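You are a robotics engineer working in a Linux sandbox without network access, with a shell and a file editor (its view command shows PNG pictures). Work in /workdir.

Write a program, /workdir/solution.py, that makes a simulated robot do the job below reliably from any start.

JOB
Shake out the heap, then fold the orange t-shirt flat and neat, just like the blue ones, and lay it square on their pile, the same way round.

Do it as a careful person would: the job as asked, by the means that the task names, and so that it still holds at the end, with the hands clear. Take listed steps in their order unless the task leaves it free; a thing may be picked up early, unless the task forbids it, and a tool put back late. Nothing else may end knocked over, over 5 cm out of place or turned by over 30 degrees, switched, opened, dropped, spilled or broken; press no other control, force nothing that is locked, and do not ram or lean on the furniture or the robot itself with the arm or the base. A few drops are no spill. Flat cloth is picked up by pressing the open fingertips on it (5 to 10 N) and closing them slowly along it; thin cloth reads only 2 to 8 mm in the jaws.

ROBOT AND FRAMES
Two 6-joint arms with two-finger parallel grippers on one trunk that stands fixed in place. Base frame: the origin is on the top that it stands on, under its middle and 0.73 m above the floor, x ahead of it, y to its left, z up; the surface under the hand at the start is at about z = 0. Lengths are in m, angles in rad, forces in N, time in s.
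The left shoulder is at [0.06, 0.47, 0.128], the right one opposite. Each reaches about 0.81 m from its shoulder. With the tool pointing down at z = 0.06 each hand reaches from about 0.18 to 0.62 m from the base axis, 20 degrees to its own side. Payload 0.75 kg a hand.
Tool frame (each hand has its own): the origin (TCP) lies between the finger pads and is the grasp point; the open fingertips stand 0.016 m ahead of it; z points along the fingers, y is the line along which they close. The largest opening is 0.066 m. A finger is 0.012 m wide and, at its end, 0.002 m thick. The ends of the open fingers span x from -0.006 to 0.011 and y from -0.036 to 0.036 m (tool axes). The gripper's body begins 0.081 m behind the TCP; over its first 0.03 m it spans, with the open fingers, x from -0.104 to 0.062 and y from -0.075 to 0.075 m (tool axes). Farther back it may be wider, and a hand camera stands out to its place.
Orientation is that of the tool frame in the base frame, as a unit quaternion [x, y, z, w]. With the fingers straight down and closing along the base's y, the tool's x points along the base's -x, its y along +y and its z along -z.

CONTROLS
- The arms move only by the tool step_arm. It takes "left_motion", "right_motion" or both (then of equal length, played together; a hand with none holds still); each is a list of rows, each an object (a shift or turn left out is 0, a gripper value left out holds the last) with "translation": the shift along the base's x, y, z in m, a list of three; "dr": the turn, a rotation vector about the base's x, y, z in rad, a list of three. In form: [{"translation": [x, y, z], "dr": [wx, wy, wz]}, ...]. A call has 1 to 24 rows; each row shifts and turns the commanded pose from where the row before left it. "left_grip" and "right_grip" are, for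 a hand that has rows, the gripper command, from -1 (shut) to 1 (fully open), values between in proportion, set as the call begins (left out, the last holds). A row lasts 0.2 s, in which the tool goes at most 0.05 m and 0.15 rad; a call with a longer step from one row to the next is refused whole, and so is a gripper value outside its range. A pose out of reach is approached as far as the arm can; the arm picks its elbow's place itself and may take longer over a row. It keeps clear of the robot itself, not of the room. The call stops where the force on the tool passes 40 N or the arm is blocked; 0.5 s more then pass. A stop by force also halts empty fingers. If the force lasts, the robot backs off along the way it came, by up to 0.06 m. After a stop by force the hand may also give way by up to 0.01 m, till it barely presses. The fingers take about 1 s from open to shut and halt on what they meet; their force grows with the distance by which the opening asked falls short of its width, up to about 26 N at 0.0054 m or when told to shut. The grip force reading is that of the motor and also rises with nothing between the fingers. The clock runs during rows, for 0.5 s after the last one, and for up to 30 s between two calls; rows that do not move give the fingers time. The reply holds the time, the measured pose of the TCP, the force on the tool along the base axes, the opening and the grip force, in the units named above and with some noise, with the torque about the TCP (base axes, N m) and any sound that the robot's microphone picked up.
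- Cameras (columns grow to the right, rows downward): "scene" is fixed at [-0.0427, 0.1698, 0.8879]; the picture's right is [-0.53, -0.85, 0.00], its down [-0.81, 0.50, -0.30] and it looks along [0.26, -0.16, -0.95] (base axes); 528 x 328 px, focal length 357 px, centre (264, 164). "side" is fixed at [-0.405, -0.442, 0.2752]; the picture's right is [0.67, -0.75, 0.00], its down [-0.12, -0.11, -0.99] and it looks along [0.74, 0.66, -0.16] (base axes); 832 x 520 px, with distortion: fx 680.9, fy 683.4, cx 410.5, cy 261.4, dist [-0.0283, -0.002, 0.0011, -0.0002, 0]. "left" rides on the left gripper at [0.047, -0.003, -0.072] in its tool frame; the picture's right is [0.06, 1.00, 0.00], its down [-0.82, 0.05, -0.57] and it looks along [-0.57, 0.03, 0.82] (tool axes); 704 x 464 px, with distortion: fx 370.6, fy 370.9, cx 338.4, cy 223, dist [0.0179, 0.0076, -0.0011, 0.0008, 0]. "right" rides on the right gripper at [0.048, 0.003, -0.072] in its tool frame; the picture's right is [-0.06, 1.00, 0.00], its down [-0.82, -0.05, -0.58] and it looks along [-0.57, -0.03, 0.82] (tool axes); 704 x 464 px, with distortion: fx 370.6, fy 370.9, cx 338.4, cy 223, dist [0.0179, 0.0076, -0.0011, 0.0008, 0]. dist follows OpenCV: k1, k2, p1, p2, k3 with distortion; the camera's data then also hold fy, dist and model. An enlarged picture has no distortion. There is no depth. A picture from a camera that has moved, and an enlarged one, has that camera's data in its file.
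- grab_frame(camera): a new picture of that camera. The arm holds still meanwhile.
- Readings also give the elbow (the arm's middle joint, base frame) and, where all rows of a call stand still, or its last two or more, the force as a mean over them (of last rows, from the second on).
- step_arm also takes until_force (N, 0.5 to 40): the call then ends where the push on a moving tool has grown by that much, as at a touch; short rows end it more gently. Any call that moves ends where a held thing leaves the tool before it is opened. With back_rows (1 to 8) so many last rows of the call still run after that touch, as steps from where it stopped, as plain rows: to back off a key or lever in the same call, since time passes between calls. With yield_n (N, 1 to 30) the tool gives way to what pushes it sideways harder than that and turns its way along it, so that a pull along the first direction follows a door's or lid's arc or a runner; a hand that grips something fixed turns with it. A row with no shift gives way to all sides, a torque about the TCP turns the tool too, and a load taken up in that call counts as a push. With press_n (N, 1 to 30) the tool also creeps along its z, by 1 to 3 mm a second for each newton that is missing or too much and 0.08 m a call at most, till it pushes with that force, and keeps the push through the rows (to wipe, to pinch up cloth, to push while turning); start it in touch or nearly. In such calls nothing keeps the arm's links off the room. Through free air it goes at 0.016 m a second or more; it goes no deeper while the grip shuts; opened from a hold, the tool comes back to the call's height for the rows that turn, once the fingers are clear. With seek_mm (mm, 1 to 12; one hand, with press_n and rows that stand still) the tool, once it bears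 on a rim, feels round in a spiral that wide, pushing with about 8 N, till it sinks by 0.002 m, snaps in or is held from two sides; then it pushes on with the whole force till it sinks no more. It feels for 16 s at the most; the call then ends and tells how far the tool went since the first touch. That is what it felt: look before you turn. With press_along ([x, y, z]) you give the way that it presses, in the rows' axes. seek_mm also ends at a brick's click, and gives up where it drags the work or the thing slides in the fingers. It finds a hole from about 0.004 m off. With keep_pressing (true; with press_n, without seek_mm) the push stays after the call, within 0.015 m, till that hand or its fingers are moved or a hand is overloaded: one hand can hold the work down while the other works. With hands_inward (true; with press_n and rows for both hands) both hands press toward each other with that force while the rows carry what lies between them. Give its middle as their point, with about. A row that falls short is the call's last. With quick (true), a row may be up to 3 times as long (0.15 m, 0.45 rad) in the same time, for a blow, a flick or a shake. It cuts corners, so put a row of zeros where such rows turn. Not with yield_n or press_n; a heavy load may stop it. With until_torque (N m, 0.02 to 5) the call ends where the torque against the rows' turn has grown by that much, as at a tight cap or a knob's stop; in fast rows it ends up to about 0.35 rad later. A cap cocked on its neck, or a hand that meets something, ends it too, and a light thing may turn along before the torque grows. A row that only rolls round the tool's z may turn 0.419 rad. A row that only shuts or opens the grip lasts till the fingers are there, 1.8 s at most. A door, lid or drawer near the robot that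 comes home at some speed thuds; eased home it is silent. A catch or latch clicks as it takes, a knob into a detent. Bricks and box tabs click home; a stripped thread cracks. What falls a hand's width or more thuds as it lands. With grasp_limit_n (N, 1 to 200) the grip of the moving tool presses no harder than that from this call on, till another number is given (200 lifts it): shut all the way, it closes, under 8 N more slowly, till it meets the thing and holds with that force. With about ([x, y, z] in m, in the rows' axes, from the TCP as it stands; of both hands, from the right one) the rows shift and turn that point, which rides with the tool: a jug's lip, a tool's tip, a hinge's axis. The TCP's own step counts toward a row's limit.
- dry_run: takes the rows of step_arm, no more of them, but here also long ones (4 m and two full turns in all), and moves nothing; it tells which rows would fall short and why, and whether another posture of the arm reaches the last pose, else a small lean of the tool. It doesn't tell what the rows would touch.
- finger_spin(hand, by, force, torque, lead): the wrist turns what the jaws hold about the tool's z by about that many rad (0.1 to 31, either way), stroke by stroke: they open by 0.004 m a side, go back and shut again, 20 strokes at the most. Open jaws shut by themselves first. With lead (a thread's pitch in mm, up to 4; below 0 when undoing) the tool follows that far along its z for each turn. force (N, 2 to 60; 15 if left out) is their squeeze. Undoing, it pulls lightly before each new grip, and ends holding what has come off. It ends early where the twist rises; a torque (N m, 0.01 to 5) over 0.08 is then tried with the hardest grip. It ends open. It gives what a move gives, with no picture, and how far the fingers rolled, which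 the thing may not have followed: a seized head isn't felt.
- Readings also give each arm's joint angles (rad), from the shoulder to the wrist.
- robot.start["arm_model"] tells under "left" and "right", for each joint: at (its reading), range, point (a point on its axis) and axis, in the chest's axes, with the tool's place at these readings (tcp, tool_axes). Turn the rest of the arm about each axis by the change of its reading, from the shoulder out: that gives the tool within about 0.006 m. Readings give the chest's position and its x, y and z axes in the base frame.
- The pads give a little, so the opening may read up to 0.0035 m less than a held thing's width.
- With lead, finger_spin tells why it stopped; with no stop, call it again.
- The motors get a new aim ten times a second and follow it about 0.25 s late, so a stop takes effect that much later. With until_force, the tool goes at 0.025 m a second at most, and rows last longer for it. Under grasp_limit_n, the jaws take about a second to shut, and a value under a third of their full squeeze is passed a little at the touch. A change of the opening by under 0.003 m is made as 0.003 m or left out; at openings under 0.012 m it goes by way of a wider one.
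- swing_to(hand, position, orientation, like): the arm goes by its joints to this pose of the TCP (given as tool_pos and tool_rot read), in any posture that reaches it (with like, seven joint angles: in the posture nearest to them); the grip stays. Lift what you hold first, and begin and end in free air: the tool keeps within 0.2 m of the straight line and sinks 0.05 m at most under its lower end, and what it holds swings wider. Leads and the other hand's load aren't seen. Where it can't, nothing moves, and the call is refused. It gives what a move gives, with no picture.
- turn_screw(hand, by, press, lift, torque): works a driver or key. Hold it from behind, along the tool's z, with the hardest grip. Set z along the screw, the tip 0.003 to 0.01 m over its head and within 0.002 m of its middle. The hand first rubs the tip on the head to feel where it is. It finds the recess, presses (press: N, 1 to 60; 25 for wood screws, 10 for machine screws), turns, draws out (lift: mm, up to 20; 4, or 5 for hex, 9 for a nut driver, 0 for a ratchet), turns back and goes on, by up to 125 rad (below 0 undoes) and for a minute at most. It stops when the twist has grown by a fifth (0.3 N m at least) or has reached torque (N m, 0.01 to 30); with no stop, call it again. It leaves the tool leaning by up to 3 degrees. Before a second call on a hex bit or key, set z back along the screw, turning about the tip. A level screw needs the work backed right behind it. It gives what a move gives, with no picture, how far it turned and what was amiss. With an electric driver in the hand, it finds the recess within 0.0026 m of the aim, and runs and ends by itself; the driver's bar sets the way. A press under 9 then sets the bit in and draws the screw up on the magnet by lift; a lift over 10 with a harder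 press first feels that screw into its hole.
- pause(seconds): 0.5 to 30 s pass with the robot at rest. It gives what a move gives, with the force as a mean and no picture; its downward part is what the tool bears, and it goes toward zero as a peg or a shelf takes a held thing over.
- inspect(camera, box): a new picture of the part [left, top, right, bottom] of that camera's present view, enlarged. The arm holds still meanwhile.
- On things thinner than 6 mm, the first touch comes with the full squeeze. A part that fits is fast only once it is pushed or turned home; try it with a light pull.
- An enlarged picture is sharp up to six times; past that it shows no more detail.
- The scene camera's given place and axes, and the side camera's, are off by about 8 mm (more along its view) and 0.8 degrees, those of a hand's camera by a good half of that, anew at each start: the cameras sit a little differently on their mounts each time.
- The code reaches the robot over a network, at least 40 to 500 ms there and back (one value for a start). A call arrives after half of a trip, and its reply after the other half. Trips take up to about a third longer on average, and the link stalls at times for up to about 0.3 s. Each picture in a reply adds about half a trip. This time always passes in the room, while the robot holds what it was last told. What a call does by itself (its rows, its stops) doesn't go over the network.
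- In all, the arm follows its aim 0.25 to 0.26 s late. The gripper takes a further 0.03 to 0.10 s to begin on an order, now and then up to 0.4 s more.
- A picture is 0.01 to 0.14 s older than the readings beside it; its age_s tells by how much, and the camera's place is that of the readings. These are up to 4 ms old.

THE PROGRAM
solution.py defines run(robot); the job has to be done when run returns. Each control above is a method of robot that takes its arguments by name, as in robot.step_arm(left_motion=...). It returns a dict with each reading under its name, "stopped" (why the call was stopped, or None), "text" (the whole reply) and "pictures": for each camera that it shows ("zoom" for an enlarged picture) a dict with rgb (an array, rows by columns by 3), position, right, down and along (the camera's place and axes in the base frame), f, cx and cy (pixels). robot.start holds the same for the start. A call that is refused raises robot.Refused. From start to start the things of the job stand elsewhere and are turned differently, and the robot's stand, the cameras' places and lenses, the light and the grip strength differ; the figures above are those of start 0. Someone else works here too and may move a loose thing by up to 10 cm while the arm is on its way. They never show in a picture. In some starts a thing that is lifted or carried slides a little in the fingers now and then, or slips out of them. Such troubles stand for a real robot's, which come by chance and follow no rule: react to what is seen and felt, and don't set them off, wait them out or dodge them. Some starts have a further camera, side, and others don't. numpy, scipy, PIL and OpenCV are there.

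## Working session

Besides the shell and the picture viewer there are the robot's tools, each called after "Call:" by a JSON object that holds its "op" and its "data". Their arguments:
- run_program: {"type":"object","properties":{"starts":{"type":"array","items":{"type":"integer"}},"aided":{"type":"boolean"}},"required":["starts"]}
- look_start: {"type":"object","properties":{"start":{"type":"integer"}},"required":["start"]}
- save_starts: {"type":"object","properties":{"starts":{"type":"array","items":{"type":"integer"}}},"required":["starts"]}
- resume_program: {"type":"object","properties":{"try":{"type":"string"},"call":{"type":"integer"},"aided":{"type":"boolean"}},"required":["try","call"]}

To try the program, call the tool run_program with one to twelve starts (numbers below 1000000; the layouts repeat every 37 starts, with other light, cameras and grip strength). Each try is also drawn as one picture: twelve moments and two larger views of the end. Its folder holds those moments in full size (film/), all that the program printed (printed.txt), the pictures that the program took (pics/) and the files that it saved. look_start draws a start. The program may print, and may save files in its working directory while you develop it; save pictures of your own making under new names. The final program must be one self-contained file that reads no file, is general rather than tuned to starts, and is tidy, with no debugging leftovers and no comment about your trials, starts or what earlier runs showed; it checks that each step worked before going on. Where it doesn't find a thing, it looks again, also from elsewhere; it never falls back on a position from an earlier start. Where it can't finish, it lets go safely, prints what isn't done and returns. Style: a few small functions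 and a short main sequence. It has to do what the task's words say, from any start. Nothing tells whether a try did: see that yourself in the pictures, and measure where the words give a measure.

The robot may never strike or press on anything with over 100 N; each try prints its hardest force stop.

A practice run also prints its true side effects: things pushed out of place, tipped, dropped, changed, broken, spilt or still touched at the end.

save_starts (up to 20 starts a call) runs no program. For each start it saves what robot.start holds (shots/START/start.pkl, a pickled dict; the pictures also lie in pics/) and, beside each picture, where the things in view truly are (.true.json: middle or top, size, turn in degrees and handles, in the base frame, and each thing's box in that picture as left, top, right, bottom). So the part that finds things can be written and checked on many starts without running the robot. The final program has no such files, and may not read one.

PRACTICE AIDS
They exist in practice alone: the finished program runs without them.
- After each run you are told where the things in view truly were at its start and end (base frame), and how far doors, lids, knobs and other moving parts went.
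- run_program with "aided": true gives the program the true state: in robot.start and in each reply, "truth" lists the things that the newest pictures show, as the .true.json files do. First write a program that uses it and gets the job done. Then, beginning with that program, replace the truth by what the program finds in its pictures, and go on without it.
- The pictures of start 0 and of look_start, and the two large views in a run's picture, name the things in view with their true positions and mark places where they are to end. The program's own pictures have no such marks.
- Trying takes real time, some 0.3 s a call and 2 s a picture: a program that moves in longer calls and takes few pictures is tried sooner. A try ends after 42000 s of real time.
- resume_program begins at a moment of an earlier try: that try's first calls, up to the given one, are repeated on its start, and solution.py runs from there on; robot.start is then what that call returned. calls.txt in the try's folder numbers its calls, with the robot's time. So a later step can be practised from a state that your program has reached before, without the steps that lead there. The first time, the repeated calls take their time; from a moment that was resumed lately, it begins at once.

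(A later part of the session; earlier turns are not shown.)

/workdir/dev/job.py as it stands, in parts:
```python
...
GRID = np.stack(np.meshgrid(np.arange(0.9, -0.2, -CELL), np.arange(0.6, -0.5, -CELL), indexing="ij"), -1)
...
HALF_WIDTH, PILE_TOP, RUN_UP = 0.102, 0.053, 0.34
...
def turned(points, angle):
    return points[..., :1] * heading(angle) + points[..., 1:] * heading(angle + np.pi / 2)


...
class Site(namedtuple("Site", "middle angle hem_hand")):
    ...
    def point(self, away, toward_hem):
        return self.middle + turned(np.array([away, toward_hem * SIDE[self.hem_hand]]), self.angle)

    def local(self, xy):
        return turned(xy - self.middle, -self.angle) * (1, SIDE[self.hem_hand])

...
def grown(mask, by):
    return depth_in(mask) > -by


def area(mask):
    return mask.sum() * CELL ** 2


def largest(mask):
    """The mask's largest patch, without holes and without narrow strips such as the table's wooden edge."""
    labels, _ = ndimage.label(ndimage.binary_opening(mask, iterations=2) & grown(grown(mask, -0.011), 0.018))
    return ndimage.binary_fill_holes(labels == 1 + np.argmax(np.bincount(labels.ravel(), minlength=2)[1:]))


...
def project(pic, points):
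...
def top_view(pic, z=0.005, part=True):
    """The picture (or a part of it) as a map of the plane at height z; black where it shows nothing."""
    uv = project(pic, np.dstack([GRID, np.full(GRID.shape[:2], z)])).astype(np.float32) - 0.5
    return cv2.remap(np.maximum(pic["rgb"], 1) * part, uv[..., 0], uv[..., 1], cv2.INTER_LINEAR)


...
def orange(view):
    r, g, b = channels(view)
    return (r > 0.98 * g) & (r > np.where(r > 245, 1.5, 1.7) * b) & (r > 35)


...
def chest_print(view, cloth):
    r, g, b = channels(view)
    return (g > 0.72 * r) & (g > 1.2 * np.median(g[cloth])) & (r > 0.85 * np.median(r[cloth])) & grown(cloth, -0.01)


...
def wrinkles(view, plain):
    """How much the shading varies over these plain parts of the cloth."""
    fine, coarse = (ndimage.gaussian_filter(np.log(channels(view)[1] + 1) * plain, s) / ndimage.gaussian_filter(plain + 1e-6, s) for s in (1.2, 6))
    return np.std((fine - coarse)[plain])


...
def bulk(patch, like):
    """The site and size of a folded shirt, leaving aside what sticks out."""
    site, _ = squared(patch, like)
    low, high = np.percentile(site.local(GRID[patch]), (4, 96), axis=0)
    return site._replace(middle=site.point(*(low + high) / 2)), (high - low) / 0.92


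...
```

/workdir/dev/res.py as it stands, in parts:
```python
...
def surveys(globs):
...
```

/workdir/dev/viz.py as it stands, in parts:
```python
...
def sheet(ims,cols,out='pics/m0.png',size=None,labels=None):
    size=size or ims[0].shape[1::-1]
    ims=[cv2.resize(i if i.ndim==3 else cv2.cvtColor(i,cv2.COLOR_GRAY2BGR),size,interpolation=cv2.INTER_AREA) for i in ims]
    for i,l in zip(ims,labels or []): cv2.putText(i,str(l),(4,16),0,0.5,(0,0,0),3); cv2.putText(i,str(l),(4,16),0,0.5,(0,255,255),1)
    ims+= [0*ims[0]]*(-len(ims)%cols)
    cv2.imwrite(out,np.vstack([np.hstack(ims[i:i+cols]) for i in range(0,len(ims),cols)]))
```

View /workdir/pics/m0.png

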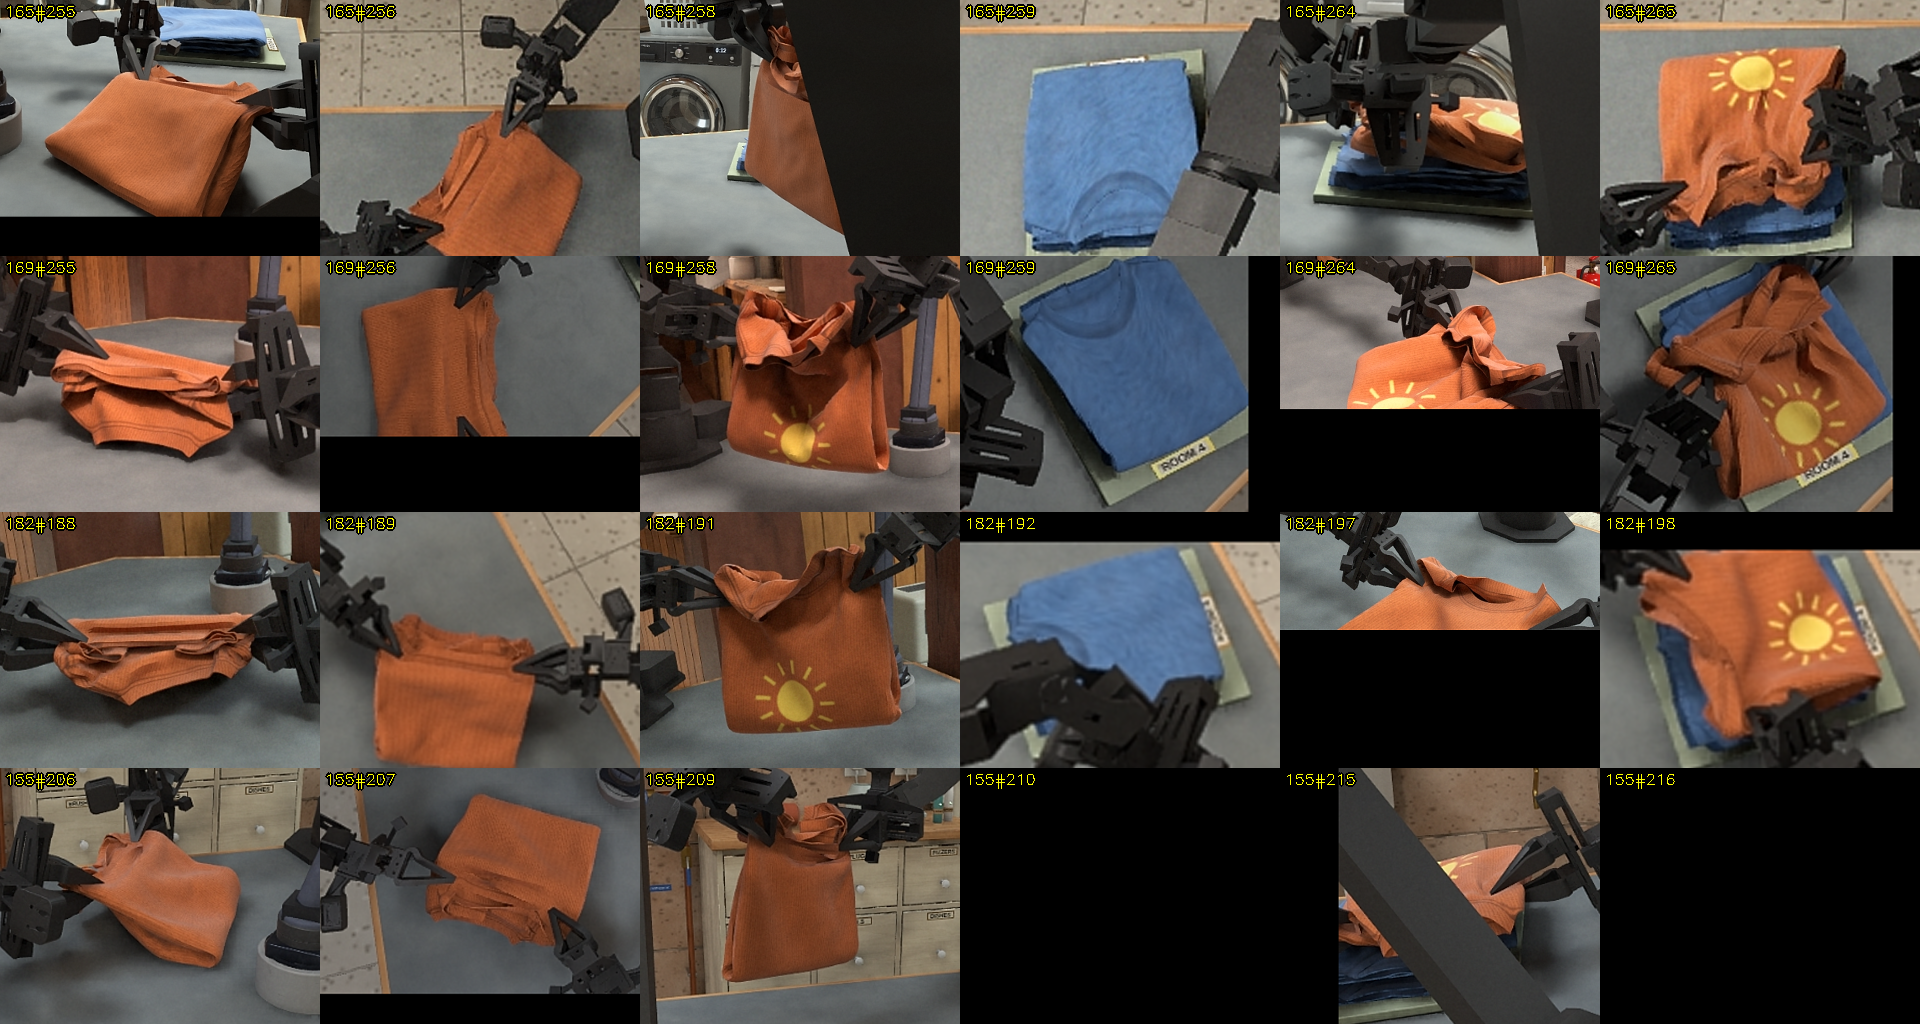

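```bash
cd /workdir && cat > dev/lays.py <<'E'
import sys,glob,re,numpy as np,collections
S=collections.defaultdict(list)
for d in sorted(sum((glob.glob('/workdir/runs/'+p) for p in sys.argv[1].split(',')),[])):
    n=int(d.split('start')[1])%37; shift=2 if n in(9,31) else 1 if n in(0,1,4,12,17,19,24,25,30) else 0
    out=[];sites=[]
    for l in open(d+'/log.txt'):
        if l.startswith('site'): sites.append(l.split(None,2)[2].strip())
        if l.startswith('hold'): _,v,p=l.split(); v='V' if v=='True' else 'S'; p=float(p)
        if re.match(r'span 0.[3-9]',l): out.append('|')
        if l.startswith('laid'):
            f=eval(l[5:l.index(']')+1]); a=l[l.index(']')+1:].split(); hem='L' if np.cos(f[2])>0 else 'R'; fl=float(a[4]); pr=a[8]=='True'
            out.append(f"{hem}{v}{p*100:.0f}:{fl:.1f}{'p' if pr else ''}")
            if p>(0.31 if v=='V' else 0.36): S[hem,v,min(shift,1),pr].append(fl)
    print(d[-12:],shift,' '.join(out)); 
    if len(sys.argv)>2: print('     ',sites[1:])
for k in sorted(S): print(k,len(S[k]),np.median(S[k]).round(2),np.mean(np.array(S[k])<0.75).round(2))
E
python3 dev/lays.py '044*,045*,046*' 1
```

```text
044_start100 0 | | LV35:2.9 LV35:2.4
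      ['[ 0.207 -0.004  0.177] 0.8', '[ 0.205  0.006 -0.199] 0.9']
044_start104 1 | RV34:0.8
      ['[0.204 0.001 0.228] 1.7', '[ 0.211 -0.014 -0.444] 13.9']
044_start107 0 | RV34:1.4 RV34:1.1 RV36:2.2 RV31:3.7
      ['[ 0.207 -0.004  0.178] 0.8', '[ 0.207  0.01  -0.229] 1.4']
044_start110 0 | LV33:0.7 LV36:1.2
      ['[ 0.204 -0.003  0.194] 0.9', '[ 0.21   0.013 -0.263] 1.8']
/044_start74 1 | | LV31:0.9
      ['[0.205 0.002 0.244] 3.6', '[ 0.21  -0.018 -0.473] 31.6']
/044_start79 0 | | RV34:1.8 |
      ['[ 0.205 -0.001  0.213] 1.3', '[ 0.211  0.015 -0.275] 2.4']
/044_start83 2 | | LV36:1.9 LV34:2.0
      ['[ 0.202 -0.008  0.219] 12.7', '[ 0.203 -0.041 -0.563] 64.9']
/044_start84 0 | LV31:1.0
      ['[ 0.205 -0.004  0.179] 1.0', '[ 0.211  0.012 -0.294] 2.3']
/044_start87 0 | RV35:1.9 RV34:2.6 |
      ['[0.202 0.013 0.287] 6.0', '[ 0.212  0.026 -0.291] 13.7']
/044_start89 0 | LV33:0.2 | LV35:4.8p | RV36:0.6
      ['[0.204 0.    0.214] 1.4', '[ 0.213  0.016 -0.292] 2.5']
/044_start93 1 | LV35:1.1p LV36:1.4 LV35:0.3 LV32:2.4 LV34:2.1
      ['[0.204 0.005 0.25 ] 2.7', '[ 0.207 -0.003 -0.36 ] 18.8']
/044_start95 0 | | LV35:1.1
      ['[ 0.204 -0.002  0.213] 1.1', '[ 0.213  0.016 -0.292] 2.7']
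045_start113 0 | LV32:3.6p | LV36:2.6 LV36:1.6 LV36:1.0 LV36:1.1 | | |
      ['[0.206 0.001 0.257] 1.9', '[ 0.214  0.019 -0.304] 4.5']
045_start121 0 | RV35:0.3 | LV35:1.9 LV35:0.9 LV35:0.8 LV35:1.3 |
      ['[ 0.207 -0.004  0.179] 0.7', '[ 0.205  0.005 -0.19 ] 0.8']
045_start124 0 | | RV34:1.6 RV35:1.2 RV35:1.2 | LV32:0.3 LV35:0.1
      ['[ 0.205 -0.003  0.204] 0.9', '[ 0.209  0.004 -0.177] 0.7']
045_start125 0 | RV32:1.8p RV34:1.7 RV34:0.3
      ['[ 0.209 -0.004  0.179] 0.8', '[ 0.205  0.006 -0.199] 0.9']
045_start127 0 | RV34:1.8 RV35:2.2 | RV32:2.8 RV32:1.2 |
      ['[0.205 0.001 0.234] 1.7', '[ 0.212  0.014 -0.295] 3.6']
045_start128 1 | LV35:2.4 LV35:2.2 LV36:1.3 LV36:2.1 | LV34:1.2 LV34:1.4 LV36:1.2 |
      ['[ 0.207 -0.004  0.191] 1.0', '[ 0.203 -0.023 -0.381] 16.7']
045_start136 1 | RV32:0.8 RV36:0.3 RV32:1.3 RV35:0.2
      ['[ 0.204 -0.002  0.193] 1.2', '[ 0.205 -0.018 -0.37 ] 13.3']
045_start138 0 | RV35:1.0 RV35:0.7 RV35:1.4 RV35:0.3 | | LV34:3.3 |
      ['[ 0.209 -0.004  0.181] 0.9', '[ 0.207  0.009 -0.22 ] 1.3']
045_start142 2 | LV39:2.4 | RV36:3.4 | LV37:0.9 LV35:0.5
      ['[0.204 0.001 0.228] 6.4', '[ 0.202 -0.038 -0.524] 55.7']
045_start144 0 | RV37:1.1 RV35:0.4 | RV35:0.5
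      ['[ 0.205 -0.001  0.226] 1.6', '[ 0.214  0.017 -0.31 ] 5.0']
045_start145 0 | | LV35:0.4
      ['[ 0.207 -0.004  0.179] 0.8', '[ 0.207  0.004 -0.172] 0.9']
045_start147 0 | LV31:3.1 | | RV35:0.3
      ['[0.204 0.006 0.253] 3.1', '[ 0.213  0.021 -0.302] 6.7']
046_start148 1 | RS27:3.8 RV32:2.3p RV33:0.5
      ['[0.205 0.    0.236] 2.1', '[ 0.207 -0.025 -0.462] 30.5']
046_start150 0 | | RS40:0.6
      ['[ 0.207 -0.006  0.201] 1.1', '[ 0.207  0.01  -0.23 ] 1.6']
046_start153 0 | LS38:0.5
      ['[ 0.206 -0.004  0.186] 0.8', '[ 0.208  0.009 -0.239] 1.3']
046_start155 0 | RS37:0.5 RS40:0.9 RS40:1.0 RS40:0.5p RS39:0.5
      ['[ 0.204 -0.003  0.191] 0.9', '[ 0.211  0.013 -0.286] 2.0']
046_start157 2 | | | RV37:2.2 |
      ['[ 0.205 -0.006  0.207] 5.0', '[ 0.2   -0.048 -0.559] 54.9']
046_start158 0 | | LV32:1.0 LS39:0.8p LS40:0.3
      ['[ 0.205 -0.004  0.178] 1.0', '[ 0.208  0.01  -0.248] 1.4']
046_start161 0 | RS36:1.4 RS40:0.8p RS40:0.4
      ['[ 0.206 -0.002  0.236] 1.4', '[ 0.212  0.016 -0.287] 2.4']
046_start164 0 | RS38:1.0 RS38:1.3 RS39:0.8p RS40:1.3 RS40:1.0 RS39:1.0p RS39:2.0 RS39:1.0 RS39:1.6p | RV29:4.3 |
      ['[ 0.208 -0.003  0.168] 1.0', '[ 0.208  0.01  -0.251] 1.3']
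046_start165 1 | RS38:2.2p RS35:1.9 RS36:1.4p RV34:2.0 RS35:2.3p RV32:2.7 | LV34:1.9p | LS40:1.2p LS37:0.5
      ['[ 0.205 -0.     0.23 ] 1.7', '[ 0.211 -0.006 -0.407] 14.7']
046_start169 0 | RS35:4.7 | RS38:0.8 | LS29:1.0p LS39:0.8
      ['[ 0.206 -0.003  0.22 ] 1.0', '[ 0.207  0.005 -0.189] 0.8']
046_start178 1 | LS30:2.9p | LS38:1.0p LS38:0.3
      ['[ 0.206 -0.005  0.203] 1.0', '[ 0.21  -0.027 -0.488] 21.9']
046_start182 0 | RV34:3.5p | LS37:2.5p LS35:1.7 LS38:0.9p LS40:0.6
      ['[ 0.205 -0.003  0.211] 1.1', '[ 0.211  0.015 -0.278] 1.9']
('L', 'S', 0, False) 4 0.55 0.75
('L', 'S', 0, True) 3 0.89 0.0
('L', 'S', 1, False) 2 0.44 1.0
('L', 'S', 1, True) 2 1.14 0.0
('L', 'V', 0, False) 21 1.05 0.24
('L', 'V', 0, True) 2 4.22 0.0
('L', 'V', 1, False) 16 1.68 0.12
('L', 'V', 1, True) 2 1.48 0.0
('R', 'S', 0, False) 13 0.97 0.31
('R', 'S', 0, True) 5 0.81 0.2
('R', 'S', 1, True) 2 1.77 0.0
('R', 'V', 0, False) 26 1.19 0.31
('R', 'V', 0, True) 2 2.64 0.0
('R', 'V', 1, False) 10 1.06 0.3
('R', 'V', 1, True) 1 2.3 0.0
```

```bash
cd /workdir && grep -v "TRUTH\|BLUE" runs/046_start157/log.txt | grep -n "^tip\|!!\|SETB\|^span\|^fit\|^side" | cut -c1-330 | awk 'NR<=60'
```

```text
17:tip [1.50401603e-01 5.04094262e-06]
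26:tip [0.17908093 0.06602642]
33:span 0.462
40:fit [0.142, -0.088, 4.454, 4.738, 0.106] 0.26 area 0.131 flaw 0.52 False
41:side -1 left False True 0.7
42:side -1 right True False 0.33
43:side -1 right False False 0.65
60:44 step_arm left=16 right=16 quick=True w=1105 t=81.7 L[0.3656, 0.1901, 0.4812] F[3.9, -4.0, 10.5] q=-0.7 n=22 g=0.0 R[0.4266, -0.1199, 0.4706] F[9.0, 7.2, 12.7] q=-1.0 n=28 g=0.0022 !! stopped in row 16 (left hand): the held thing left the tool; the commanded pose is now the measured one
61:SETBACK stopped in row 16 (left hand): the held thing left the tool; the commanded pose is now the measured one
76:tip [0.20911864 0.07430688]
85:tip [0.15590288 0.04400029]
92:span 0.443
99:fit [0.053, -0.041, 4.466, 4.69, 0.016] 1.13 area 0.108 flaw 2.25 False
102:tip [ 0.3425957  -0.01367479]
112:tip [0.23331099 0.08270251]
119:span 0.481
126:fit [0.153, -0.066, 4.478, 4.748, 0.122] 0.34 area 0.137 flaw 0.69 False
127:side 1 left True False 0.86
128:side 1 right True True 0.78
129:side -1 right True False 0.56
130:side -1 right False False 0.96
148:fit [0.129, -0.011, 0.063, 3.102, 1.031] 1.33 area 0.125 flaw 2.66 False
151:tip [ 0.37145071 -0.16334281]
161:tip [0.11850478 0.04800796]
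168:span 0.447
175:fit [0.155, -0.056, 4.474, 4.677, 0.102] 0.67 area 0.121 flaw 1.34 False
176:side 1 left True False 0.86
177:side 1 right True True 0.7
178:side -1 right True False 0.93
179:132 step_arm right=15 left=15 right_grip=0.09 left_grip=0.09 quick=True w=3398 t=248.9 L[0.0006, -0.1958, 0.0893] F[2.2, 17.2, 0.3] q=0.0 n=0 g=0.0352 R[0.2965, -0.2731, 0.0984] F[1.4, 0.9, 4.7] q=-2.4 n=0 g=0.035 !! left hand out of reach, approached as far as the arm can: row 15 (row 15: the arm would meet the robot's body
184:135 step_arm right=1 left=1 w=3401 t=250.1 L[0.0005, -0.1978, 0.089] F[2.4, 18.7, -1.0] q=0.0 n=0 g=0.0352 R[0.2985, -0.2747, 0.0579] F[1.2, 2.7, 4.3] q=-2.4 n=0 g=0.035 !! left hand out of reach, approached as far as the arm can: row 1 (row 1: the arm would meet the robot's body; short by 0.035 m and 0.017 rad)
185:136 step_arm right=7 left=7 press_n=6 w=3419 t=252.1 L[0.0118, -0.2288, 0.043] F[2.8, -1.0, 6.6] q=0.0 n=0 g=0.0352 R[0.2996, -0.2742, 0.0157] F[-0.1, 1.1, 20.5] q=-2.4 n=2 g=0.0356 !! the left forearm leant on something, up to 12 N
186:137 step_arm right=5 left=5 right_grip=-1.0 left_grip=-1.0 press_n=6 w=3459 t=254.7 L[0.0135, -0.2288, 0.0373] F[2.8, -5.7, 6.6] q=0.0 n=21 g=0.0 R[0.2992, -0.2746, 0.0163] F[1.3, 1.3, 8.3] q=-2.4 n=29 g=0.0022 !! the left forearm leant on something, up to 13 N
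187:138 step_arm left=2 left_grip=0.09 w=3483 t=256.0 L[0.0098, -0.2273, 0.0439] F[1.1, 22.3, 0.4] q=-0.0 n=0 g=0.036 !! left hand out of reach, approached as far as the arm can: row 1 (row 1: the arm would meet the robot's body; short by 0.024 m and 0.0 rad) | the left forearm leant on something, up to 12 N
192:142 step_arm left=7 press_n=6 w=3533 t=259.3 L[0.0111, -0.2368, 0.0407] F[1.0, 10.4, 2.5] q=-0.0 n=0 g=0.036 !! left hand out of reach, approached as far as the arm can: row 2 (row 2: the arm would meet the robot's body; short by 0.007 m and 0.0 rad)
193:143 step_arm left=5 left_grip=-1.0 press_n=6 w=3553 t=260.7 L[0.011, -0.2372, 0.0404] F[0.0, 0.4, 4.1] q=-0.0 n=22 g=0.0 !! left hand out of reach, approached as far as the arm can: row 2 (row 2: the arm would meet the robot's body; short by 0.0 m and 0.0 rad)
199:148 step_arm left=7 press_n=6 w=3617 t=264.6 L[0.0093, -0.2377, 0.0572] F[0.0, -0.3, 3.8] q=-0.0 n=0 g=0.036 !! left hand out of reach, approached as far as the arm can: row 1 (row 1: the arm would meet the robot's body; short by 0.007 m and 0.0 rad)
200:149 step_arm left=5 left_grip=-1.0 press_n=6 w=3639 t=266.2 L[0.009, -0.2375, 0.056] F[-0.5, -3.8, 4.7] q=-0.0 n=22 g=0.0 !! left hand out of reach, approached as far as the arm can: row 2 (row 2: the arm would meet the robot's body; short by 0.0 m and 0.0 rad)
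204:fit [0.157, -0.062, 4.454, 4.672, 0.104] 0.65 area 0.123 flaw 1.31 False
205:side 1 left True False 0.95
206:side 1 right True True 0.75
207:side -1 right True False 0.82
208:153 step_arm right=15 left=15 right_grip=0.09 left_grip=0.09 quick=True w=3679 t=275.6 L[-0.0035, -0.199, 0.0955] F[2.1, 17.2, -0.3] q=-0.0 n=0 g=0.036 R[0.2933, -0.2812, 0.097] F[2.2, 0.9, 4.7] q=-2.4 n=0 g=0.0352 !! left hand out of reach, approached as far as the arm can: row 15 (row 15: the arm would meet the robot's bod
213:156 step_arm right=1 left=1 w=3681 t=276.8 L[-0.0036, -0.199, 0.0953] F[2.0, 17.1, 0.7] q=-0.0 n=0 g=0.036 R[0.2921, -0.2834, 0.0533] F[1.4, 2.0, 5.1] q=-2.4 n=0 g=0.0352 !! left hand out of reach, approached as far as the arm can: row 1 (row 1: the arm would meet the robot's body; short by 0.046 m and 0.035 rad)
214:157 step_arm right=8 left=8 press_n=6 w=3701 t=279.0 L[0.0092, -0.2325, 0.0413] F[4.0, 5.8, 5.9] q=-0.0 n=0 g=0.036 R[0.2927, -0.2836, 0.0157] F[2.3, 1.0, 2.0] q=-2.4 n=0 g=0.035 !! the left forearm leant on something, up to 14 N
215:158 step_arm right=5 left=5 right_grip=-1.0 left_grip=-1.0 press_n=6 w=3740 t=281.4 L[0.0112, -0.2329, 0.0381] F[3.6, -7.8, 7.2] q=-0.0 n=22 g=0.0 R[0.2931, -0.283, 0.0161] F[-0.5, -0.1, 7.9] q=-2.4 n=28 g=0.0022 !! the left forearm leant on something, up to 14 N
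216:159 step_arm left=2 left_grip=0.09 w=3760 t=282.6 L[0.0084, -0.231, 0.0435] F[1.5, 23.0, 0.5] q=-0.1 n=0 g=0.036 !! left hand out of reach, approached as far as the arm can: row 1 (row 1: the arm would meet the robot's body; short by 0.027 m and 0.0 rad) | the left forearm leant on something, up to 14 N
220:162 step_arm left=1 w=3795 t=284.9 L[0.0037, -0.2275, 0.0699] F[2.2, 22.7, -0.5] q=-0.0 n=0 g=0.036 !! left hand out of reach, approached as far as the arm can: row 1 (row 1: the arm would meet the robot's body; short by 0.02 m and 0.017 rad)
221:163 step_arm left=7 press_n=6 w=3806 t=285.6 L[0.0037, -0.2279, 0.0701] F[2.2, 21.2, -0.9] q=-0.0 n=0 g=0.036 !! left hand out of reach, approached as far as the arm can: row 1 (row 1: the arm would meet the robot's body; short by 0.018 m and 0.017 rad)
222:164 step_arm left=5 left_grip=-1.0 press_n=6 w=3828 t=287.2 L[0.0034, -0.2283, 0.0705] F[1.0, 10.6, 0.2] q=-0.0 n=22 g=0.0 !! left hand out of reach, approached as far as the arm can: row 2 (row 2: the arm would meet the robot's body; short by 0.0 m and 0.0 rad)
227:168 step_arm left=1 w=3877 t=290.3 L[0.0054, -0.2195, 0.0702] F[2.0, 17.3, 0.4] q=-0.0 n=0 g=0.036 !! left hand out of reach, approached as far as the arm can: row 1 (row 1: the arm would meet the robot's body; short by 0.007 m and 0.0 rad)
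228:169 step_arm left=7 press_n=6 w=3889 t=291.1 L[0.0052, -0.2201, 0.0708] F[1.2, 14.7, 2.5] q=-0.0 n=0 g=0.036 !! left hand out of reach, approached as far as the arm can: row 1 (row 1: the arm would meet the robot's body; short by 0.021 m and 0.017 rad)
229:170 step_arm left=5 left_grip=-1.0 press_n=6 w=3910 t=292.5 L[0.0047, -0.22, 0.0707] F[1.0, 11.9, 1.0] q=-0.0 n=22 g=0.0 !! left hand out of reach, approached as far as the arm can: row 2 (row 2: the arm would meet the robot's body; short by 0.0 m and 0.0 rad)
233:fit [0.162, -0.066, 4.425, 4.675, 0.105] 0.57 area 0.124 flaw 1.14 False
234:side 1 right True True 0.77
235:side -1 right True False 0.8
241:177 step_arm right=1 left=1 w=3960 t=303.1 L[0.0033, -0.2033, 0.071] F[2.5, 18.3, 0.1] q=-0.0 n=0 g=0.036 R[0.2849, -0.292, 0.0589] F[0.9, 1.7, 4.2] q=-2.4 n=0 g=0.0352 !! left hand out of reach, approached as far as the arm can: row 1 (row 1: the arm would meet the robot's body; short by 0.022 m and 0.0 rad)
242:178 step_arm right=7 left=7 press_n=6 w=3974 t=305.1 L[0.0117, -0.2279, 0.0326] F[2.5, 2.5, 4.7] q=-0.0 n=0 g=0.036 R[0.2856, -0.2911, 0.0157] F[-1.6, 0.5, 25.3] q=-2.4 n=2 g=0.036 !! the left forearm leant on something, up to 9 N
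243:179 step_arm right=5 left=5 right_grip=-1.0 left_grip=-1.0 press_n=6 w=4029 t=307.7 L[0.0136, -0.2276, 0.0253] F[2.9, -6.0, 7.4] q=-0.0 n=22 g=0.0 R[0.2849, -0.2915, 0.0163] F[0.5, 0.9, 9.0] q=-2.4 n=28 g=0.002 !! the left forearm leant on something, up to 10 N
244:180 step_arm left=2 left_grip=0.09 w=4056 t=309.0 L[0.0117, -0.2262, 0.0295] F[0.9, 19.9, 0.6] q=-0.1 n=0 g=0.036 !! left hand out of reach, approached as far as the arm can: row 1 (row 1: the arm would meet the robot's body; short by 0.021 m and 0.0 rad) | the left forearm leant on something, up to 9 N
```

```bash
cd /workdir && cat dev/viz.py | head -50; cat dev/seq.py; grep -h "camera=scene" runs/046_start157/log.txt | awk '{printf "%s ",$1}'
```

```text
import numpy as np, cv2, pickle, json, glob, os
np.set_printoptions(precision=4,suppress=True,linewidth=160)
def project(p,P):
    d=np.asarray(P,float)-p['position']; z=np.maximum(d@p['along'],1e-3); x=d@p['right']/z; y=d@p['down']/z
    if 'dist' in p:
        k1,k2,p1,p2,k3=p['dist']; r=np.minimum(x*x+y*y,4); k=1+r*(k1+r*(k2+r*k3))
        x,y=x*k+2*p1*x*y+p2*(r+2*x*x),y*k+p1*(r+2*y*y)+2*p2*x*y
    return np.stack([p['cx']+p['f']*x,p['cy']+p.get('fy',p['f'])*y],-1)
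def top(p,z=0,x=(0.75,-0.15),y=(0.55,-0.5),res=0.0015):
    X,Y=np.meshgrid(np.arange(x[0],x[1],-res),np.arange(y[0],y[1],-res),indexing='ij')
    uv=project(p,np.stack([X,Y,0*X+z],-1)).astype('f4')-0.5
    return cv2.remap(np.ascontiguousarray(p['rgb'][:,:,::-1]),uv[...,0],uv[...,1],cv2.INTER_LINEAR)
def load(path):
    p={k:(np.array(v) if isinstance(v,list) else v) for k,v in json.load(open(path[:-4]+'.json')).items()}
    p['rgb']=cv2.imread(path)[:,:,::-1].copy(); return p
def sheet(ims,cols,out='pics/m0.png',size=None,labels=None):
    size=size or ims[0].shape[1::-1]
    ims=[cv2.resize(i if i.ndim==3 else cv2.cvtColor(i,cv2.COLOR_GRAY2BGR),size,interpolation=cv2.INTER_AREA) for i in ims]
    for i,l in zip(ims,labels or []): cv2.putText(i,str(l),(4,16),0,0.5,(0,0,0),3); cv2.putText(i,str(l),(4,16),0,0.5,(0,255,255),1)
    ims+= [0*ims[0]]*(-len(ims)%cols)
    cv2.imwrite(out,np.vstack([np.hstack(ims[i:i+cols]) for i in range(0,len(ims),cols)]))
"""seq.py RUN cams [width cols first last]: pictures in order; scene as map, side cropped"""
import sys; sys.path.insert(0,'/workdir/dev')
from viz import *
a=sys.argv+[None]*5; W=int(a[3] or 400); cols=int(a[4] or 4)
ims=[];L=[]
for r in sorted(sum([glob.glob('/workdir/keep/'+g) for g in a[1].split(',')],[])):
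  for f in sorted(f for c in a[2].split(',') for f in glob.glob(f'{r}/*_{c}.png'))[int(a[5] or 0):(int(a[6]) if a[6] else None)]:
    if 'scene' in f: im=top(load(f),z=0.03,x=(0.72,0.0),y=(0.5,-0.46))
    elif 'side' in f: im=cv2.imread(f)[80:380,260:660]
    else: im=cv2.imread(f)
    ims.append(im);L.append(r.split('start')[1]+':'+os.path.basename(f)[:3])
sheet(ims,cols,'/workdir/pics/m0.png',size=(W,W*3//4),labels=L)
2 3 4 5 13 20 31 48 49 50 58 65 76 77 78 86 97 107 110 111 112 120 131 152 173 194 195 203 223 243 
```

```bash
cd /workdir && for d in runs/04[3-6]*; do grep -H "leant\|would meet" $d/log.txt | grep -v "046_start157" | sed 's/runs\///; s/\/log.txt//; s/_grip=[-0-9.]*//g; s/ F\[[^]]*\]//g; s/ n=[0-9]*//g; s/out of reach, approached as far as the arm can//' | cut -c1-300; done | head -70; grep -v "TRUTH\|BLUE" runs/046_start157/log.txt | sed -n '/^194 /,/^215 /p' | cut -c1-280
```

```text
044_start79:44 step_arm left=7 press_n=6 w=1174 t=76.4 L[0.0766, 0.0544, 0.0258] q=-0.0 g=0.0403 !! left hand : row 2 (row 2: the arm would meet the robot's body; short by 0.005 m and 0.0 rad)
044_start89:32 step_arm left=7 press_n=6 w=629 t=59.6 L[0.0982, -0.0049, 0.0249] q=-0.0 g=0.04 !! left hand : row 2 (row 2: the arm would meet the robot's body; short by 0.005 m and 0.0 rad)
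044_start89:33 step_arm left=5 left press_n=6 w=711 t=65.4 L[0.0978, -0.0047, 0.021] q=-0.0 g=0.0039 !! left hand : row 1 (row 1: the arm would meet the robot's body; short by 0.0 m and 0.0 rad)
045_start113:199 step_arm right=7 press_n=6 w=5321 t=413.2 R[0.1019, 0.0061, 0.0275] q=0.0 g=0.0405 !! right hand : row 2 (row 2: the arm would meet the robot's body; short by 0.002 m and 0.0 rad)
045_start142:185 step_arm right=7 left=7 w=4953 t=341.5 L[0.1831, 0.2881, 0.0731] q=0.5 g=0.0041 R[0.0388, 0.2045, 0.0732] q=1.6 g=0.0043 !! right hand : row 7 (row 7: the arm would meet the robot's body; short by 0.027 m and 0.14 rad) | the right forearm leant on something, up to 7 N
045_start142:186 step_arm right=2 left=2 w=4970 t=342.3 L[0.1827, 0.2905, 0.0736] q=0.5 g=0.0041 R[0.0389, 0.2046, 0.0733] q=1.6 g=0.0043 !! right hand : row 1 (row 1: the arm would meet the robot's body; short by 0.023 m and 0.0 rad) | the right forearm leant on something, up to 7 N
045_start142:187 step_arm right=2 left=2 w=4987 t=343.0 L[0.187, 0.2871, 0.0769] q=0.5 g=0.0041 R[0.0389, 0.2046, 0.0733] q=1.6 g=0.0043 !! right hand : row 1 (row 1: the arm would meet the robot's body; short by 0.024 m and 0.0 rad) | the right forearm leant on something, up to 7 N
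045_start142:188 step_arm right=2 left=2 w=5002 t=343.8 L[0.1871, 0.2866, 0.0758] q=0.5 g=0.0041 R[0.0389, 0.2046, 0.0733] q=1.6 g=0.0043 !! right hand : row 1 (row 1: the arm would meet the robot's body; short by 0.023 m and 0.0 rad) | the right forearm leant on something, up to 7 N
045_start142:189 step_arm right=2 left=2 w=5015 t=344.5 L[0.1876, 0.2855, 0.0752] q=0.5 g=0.0041 R[0.0389, 0.2046, 0.0733] q=1.6 g=0.0043 !! right hand : row 1 (row 1: the arm would meet the robot's body; short by 0.023 m and 0.0 rad) | the right forearm leant on something, up to 7 N
045_start142:191 step_arm right=14 left=14 w=5069 t=348.0 L[0.26, -0.0904, 0.0354] q=1.2 g=0.0041 R[0.1238, -0.1529, 0.0412] q=0.8 g=0.0043 !! the right forearm leant on something, up to 7 N
046_start148:101 step_arm left=7 right=7 w=2608 t=184.7 L[0.044, -0.2151, 0.0745] q=1.6 g=0.0031 R[0.2008, -0.2761, 0.0722] q=0.5 g=0.0046 !! the left forearm leant on something, up to 7 N
046_start148:102 step_arm left=2 right=2 w=2625 t=185.5 L[0.045, -0.2203, 0.0738] q=1.6 g=0.0031 R[0.1979, -0.2783, 0.0741] q=0.5 g=0.0046 !! left hand : row 1 (row 1: the arm would meet the robot's body; short by 0.013 m and 0.0 rad) | the left forearm leant on something, up to 9 N
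046_start148:103 step_arm left=2 right=2 w=2641 t=186.2 L[0.045, -0.2204, 0.0738] q=1.6 g=0.0031 R[0.1959, -0.2767, 0.0742] q=0.5 g=0.0046 !! left hand : row 1 (row 1: the arm would meet the robot's body; short by 0.01 m and 0.0 rad) | the left forearm leant on something, up to 7 N
046_start148:104 step_arm left=2 right=2 w=2656 t=187.0 L[0.045, -0.2204, 0.0738] q=1.6 g=0.0031 R[0.1958, -0.2766, 0.0742] q=0.5 g=0.0046 !! left hand : row 1 (row 1: the arm would meet the robot's body; short by 0.011 m and 0.0 rad) | the left forearm leant on something, up to 7 N
046_start148:105 step_arm left=2 right=2 w=2670 t=187.8 L[0.045, -0.2204, 0.0738] q=1.6 g=0.0031 R[0.1954, -0.2763, 0.0742] q=0.5 g=0.0046 !! left hand : row 1 (row 1: the arm would meet the robot's body; short by 0.011 m and 0.0 rad) | the left forearm leant on something, up to 7 N
046_start148:107 step_arm left=14 right=14 w=2738 t=191.2 L[0.134, 0.1548, 0.0487] q=0.3 g=0.0031 R[0.2846, 0.0886, 0.0391] q=1.2 g=0.0046 !! the left forearm leant on something, up to 10 N
194 grab_frame camera=scene w=4245
195 grab_frame camera=scene w=4245
tip [ 0.40907539 -0.03423321]
196 step_arm right=7 right_grip=0.21 quick=True w=4247 t=326.0 R[0.4103, -0.0596, 0.0984] F[4.2, 3.7, 4.2] q=0.0 n=0 g=0.04
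197 grab_frame camera=right w=4248
sight right [ 0.409 -0.034] [-0.004 -0.016] 0.026
198 step_arm right=1 w=4249 t=327.1 R[0.4065, -0.0539, 0.056] F[3.0, 3.9, 4.7] q=0.0 n=0 g=0.04
199 step_arm right=7 press_n=6 w=4265 t=329.0 R[0.4074, -0.052, 0.0138] F[8.0, 9.0, 12.9] q=0.0 n=0 g=0.04
200 step_arm right=5 right_grip=-1.0 press_n=6 w=4294 t=331.2 R[0.403, -0.0477, 0.0146] F[0.0, 2.7, 8.8] q=0.0 n=28 g=0.0032
201 step_arm right=24 quick=True w=4353 t=336.6 R[0.1934, -0.3026, 0.1551] F[5.4, 6.1, 3.6] q=0.0 n=28 g=0.003
202 step_arm right=1 quick=True w=4362 t=337.4 R[0.208, -0.3417, 0.1517] F[4.8, 6.6, 2.7] q=0.0 n=28 g=0.003
203 grab_frame camera=scene w=4363
tip [0.09308687 0.04603696]
204 step_arm left=8 left_grip=0.21 quick=True w=4397 t=339.7 L[0.0885, 0.0278, 0.1023] F[0.5, -2.0, 4.5] q=-0.0 n=0 g=0.04
205 grab_frame camera=left w=4399
sight left [0.093 0.046] [-0.012 -0.011] 0.024
206 step_arm left=1 w=4411 t=340.7 L[0.085, 0.0306, 0.061] F[1.4, -2.8, 3.9] q=-0.0 n=0 g=0.04
207 step_arm left=7 press_n=6 w=4427 t=341.7 L[0.0843, 0.0309, 0.035] F[1.0, -2.4, 4.0] q=-0.0 n=0 g=0.04 !! left hand out of reach, approached as far as the arm can: row 2 (row 2: the arm would meet the robot's body; short by 0.01 m and 0.0 rad)
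208 step_arm left=5 left_grip=-1.0 press_n=6 w=4511 t=347.3 L[0.0837, 0.0307, 0.0268] F[0.2, 0.2, 3.9] q=-0.0 n=0 g=0.0 !! left hand out of reach, approached as far as the arm can: row 1 (row 1: the arm would meet the robot's body; short by 0.0 m and 0.0 rad)
209 step_arm left=2 left_grip=0.21 w=4528 t=348.3 L[0.0826, 0.0351, 0.0258] F[-0.3, -2.5, -2.9] q=-0.0 n=0 g=0.04
210 step_arm left=3 left_grip=0.21 quick=True w=4544 t=349.4 L[0.0818, 0.0283, 0.0902] F[1.1, -5.7, 3.0] q=-0.0 n=0 g=0.04
211 grab_frame camera=left w=4545
sight left [0.094 0.042] [-0.018 -0.009] 0.027
212 step_arm left=1 w=4556 t=350.4 L[0.0775, 0.0307, 0.0563] F[0.3, -2.2, 4.0] q=-0.0 n=0 g=0.04
213 step_arm left=7 press_n=6 w=4565 t=351.2 L[0.0774, 0.0308, 0.0471] F[1.6, -2.3, 5.1] q=-0.0 n=0 g=0.04 !! left hand out of reach, approached as far as the arm can: row 1 (row 1: the arm would meet the robot's body; short by 0.011 m and 0.0 rad)
214 step_arm left=5 left_grip=-1.0 press_n=6 w=4582 t=352.8 L[0.0773, 0.0309, 0.0431] F[0.8, -1.4, 3.7] q=-0.0 n=21 g=0.0 !! left hand out of reach, approached as far as the arm can: row 2 (row 2: the arm would meet the robot's body; short by 0.0 m and 0.0 rad)
215 step_arm left=2 left_grip=0.21 w=4592 t=353.8 L[0.0762, 0.0351, 0.0415] F[0.3, 1.3, -2.1] q=-0.0 n=0 g=0.04
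```

```bash
cd /workdir && timeout 200 python3 dev/at.py 6 320 0.5 046_157:5,13,20,31,58,65,76,86,97,107,112,120,131,195,203,223 ; cat runs/046_start157/printed.txt; ls runs/046_start157
```

```text
Setback: stopped in row 16 (left hand): the held thing left the tool; the commanded pose is now the measured one
Setback: the end of the shirt could not be picked up
calls.txt
film
film.png
log.txt
pics
printed.txt
solution.py
```

View /workdir/pics/m0.png

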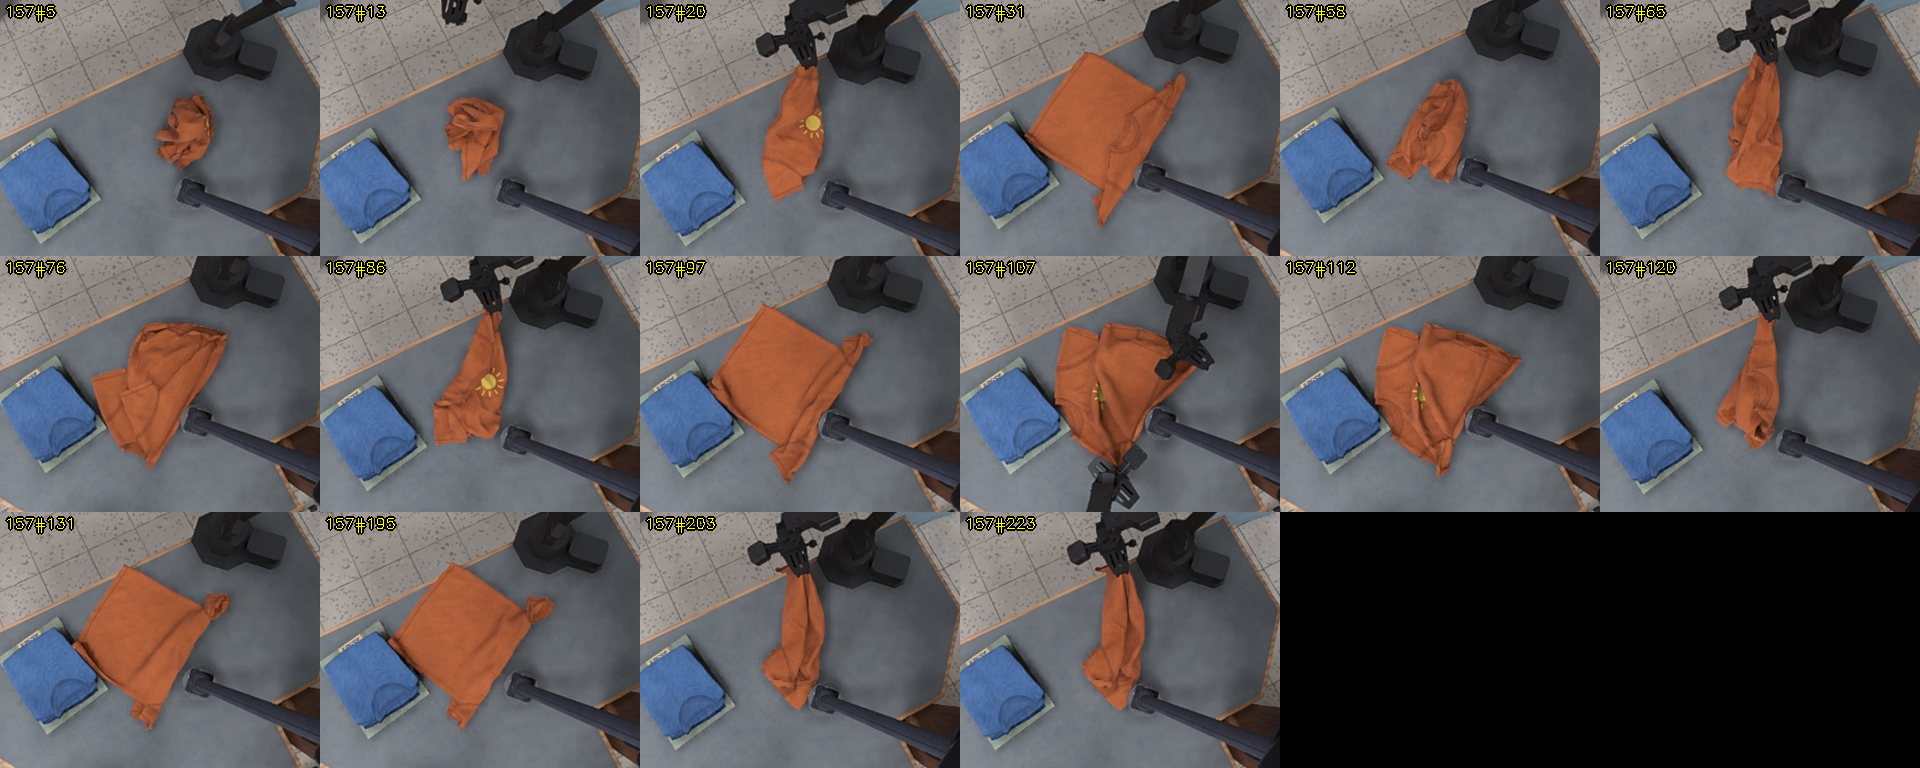

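```bash
cd /workdir && cat dev/res.py dev/sqt.py dev/wr.py; ls keep | cut -c1-3 | sort -u | tr '\n' ' '
```

```text
"""res.py GLOB [cols W]: the survey pictures of each result, as maps round the shirt"""
import sys,re,glob; sys.path.insert(0,'/workdir/dev')
import viz
from at import pictures
from job import *
def surveys(globs):
    for r in sorted(sum([glob.glob('/workdir/runs/'+g) for g in globs.split(',')],[])):
        name=r.split('/')[-1]; P=pictures(name)
        for l in open(r+'/log.txt'):
            m=re.match(r'(\d+) grab_frame camera=left',l)
            if m: n=int(m[1])
            m=re.match(r'pile .* seen \[(.*?)\] (\S+)',l)
            if m: seen=Site(np.array(m[1].split(),float),float(m[2]),'right')
            if l.startswith('result'): yield name.replace('_start','_')+'#%d'%n,viz.load(P[n][0]),seen,l
if __name__=='__main__':
    cols,W=(int(x) for x in sys.argv[2:4]) if len(sys.argv)>2 else (6,330); ims=[];L=[]
    for name,pic,seen,l in surveys(sys.argv[1]):
        a,b=np.meshgrid(np.linspace(-.16,.16,W),np.linspace(-.16,.16,W)); xy=seen.middle+turned(np.dstack([a,-b]),seen.angle)
        uv=project(pic,np.dstack([xy,np.full(a.shape,PILE_TOP+0.015)])).astype('f4')-0.5
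        ims.append(cv2.remap(pic['rgb'][:,:,::-1].copy(),uv[...,0],uv[...,1],cv2.INTER_CUBIC)); L.append(name)
    viz.sheet(ims,cols,'/workdir/pics/m0.png',labels=L)
import sys; sys.path.insert(0,'/workdir/dev')
import job
from res import *
class A:
    def go(s,*a,**k): pass
    def parked(s,h): pass
job.note=lambda *a:print(name,*a[1:],end=' ')
def sl(*a,**k): raise Setback('slide')
job.slide=sl
for name,pic,seen,l in surveys(sys.argv[1]):
    job.survey=lambda a,xy,z:top_view(pic,z)
    try: job.square_up(A(),seen,seen,[]); print('OK')
    except Setback as e: print(str(e)[-8:])
"""wr.py GLOB: wrinkle measure on the surveys"""
import sys; sys.path.insert(0,'/workdir/dev')
from res import *
for name,pic,seen,l in surveys(sys.argv[1]):
    view=top_view(pic,PILE_TOP+0.015); cloth=grown(grown(largest(orange(view)),0.06),-0.06); site,size=bulk(cloth,seen)
    r,g,b=channels(view); pr=(g > 0.72 * r) & (g > 1.2 * np.median(g[cloth])) & (r > 0.85 * np.median(r[cloth])) & grown(cloth, -0.01)
    c=site.local(GRID[pr].mean(0))
    plain=grown(cloth,-0.016)&~grown(pr,0.008)&(norm(GRID-site.point(0,-0.11),axis=2)>0.08)
    def blur(s): return ndimage.gaussian_filter(np.log(g+1)*plain,s)/ndimage.gaussian_filter(plain+1e-6,s)
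    d=(blur(1.2)-blur(6))[plain]
    print(name,'rms %.1f dark %.1f'%(100*d.std(),100*np.sqrt(np.mean(np.minimum(d,0)**2))),'print',(100*c).round(1),round(area(pr)*1e4),'rgb',[int(np.median(x[plain])) for x in (r,g,b)],'r/b 2%% %.2f'%np.percentile((r/b.clip(1))[plain],2))
040 041 042 043 044 045 046 
```

```bash
cd /workdir && cat > dev/col.py <<'E'
import sys; sys.path.insert(0,'/workdir/dev')
from res import *
R=[]
for name,pic,seen,l in surveys(sys.argv[1]):
    view=top_view(pic,PILE_TOP+0.015); cloth=grown(grown(largest(orange(view)),0.06),-0.06)
    if area(cloth)<0.03: continue
    site,size=bulk(cloth,seen); sun=chest_print(view,cloth)
    q=site.local(GRID); near=norm(GRID-site.point(0,-0.11),axis=2)<0.08
    w=wrinkles(view,grown(cloth,-0.016)&~grown(sun,0.008)&~near)
    c=wrinkles(view,grown(cloth,-0.022)&(q[...,1]<-0.03))
    W=230;a,b=np.meshgrid(np.linspace(-.15,.15,W),np.linspace(-.15,.15,W)); xy=seen.middle+turned(np.dstack([a,-b]),seen.angle)
    uv=project(pic,np.dstack([xy,np.full(a.shape,PILE_TOP+0.015)])).astype('f4')-0.5
    R.append((c,f"{name[1:]} c{c*100:.1f} w{w*100:.1f}",cv2.remap(pic['rgb'][:,:,::-1].copy(),uv[...,0],uv[...,1],cv2.INTER_CUBIC)))
R.sort(key=lambda r:r[0]); viz.sheet([r[2] for r in R],8,'/workdir/pics/m0.png',labels=[r[1] for r in R])
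E
timeout 400 python3 dev/col.py '042*,043*,044*,045*,046*'
```

```text
Traceback (most recent call last):
  File "/workdir/dev/col.py", line 4, in <module>
    for name,pic,seen,l in surveys(sys.argv[1]):
                           ~~~~~~~^^^^^^^^^^^^^
  File "/workdir/dev/res.py", line 14, in surveys
    if l.startswith('result'): yield name.replace('_start','_')+'#%d'%n,viz.load(P[n][0]),seen,l
                                                                                          ^^^^
UnboundLocalError: cannot access local variable 'seen' where it is not associated with a value
```

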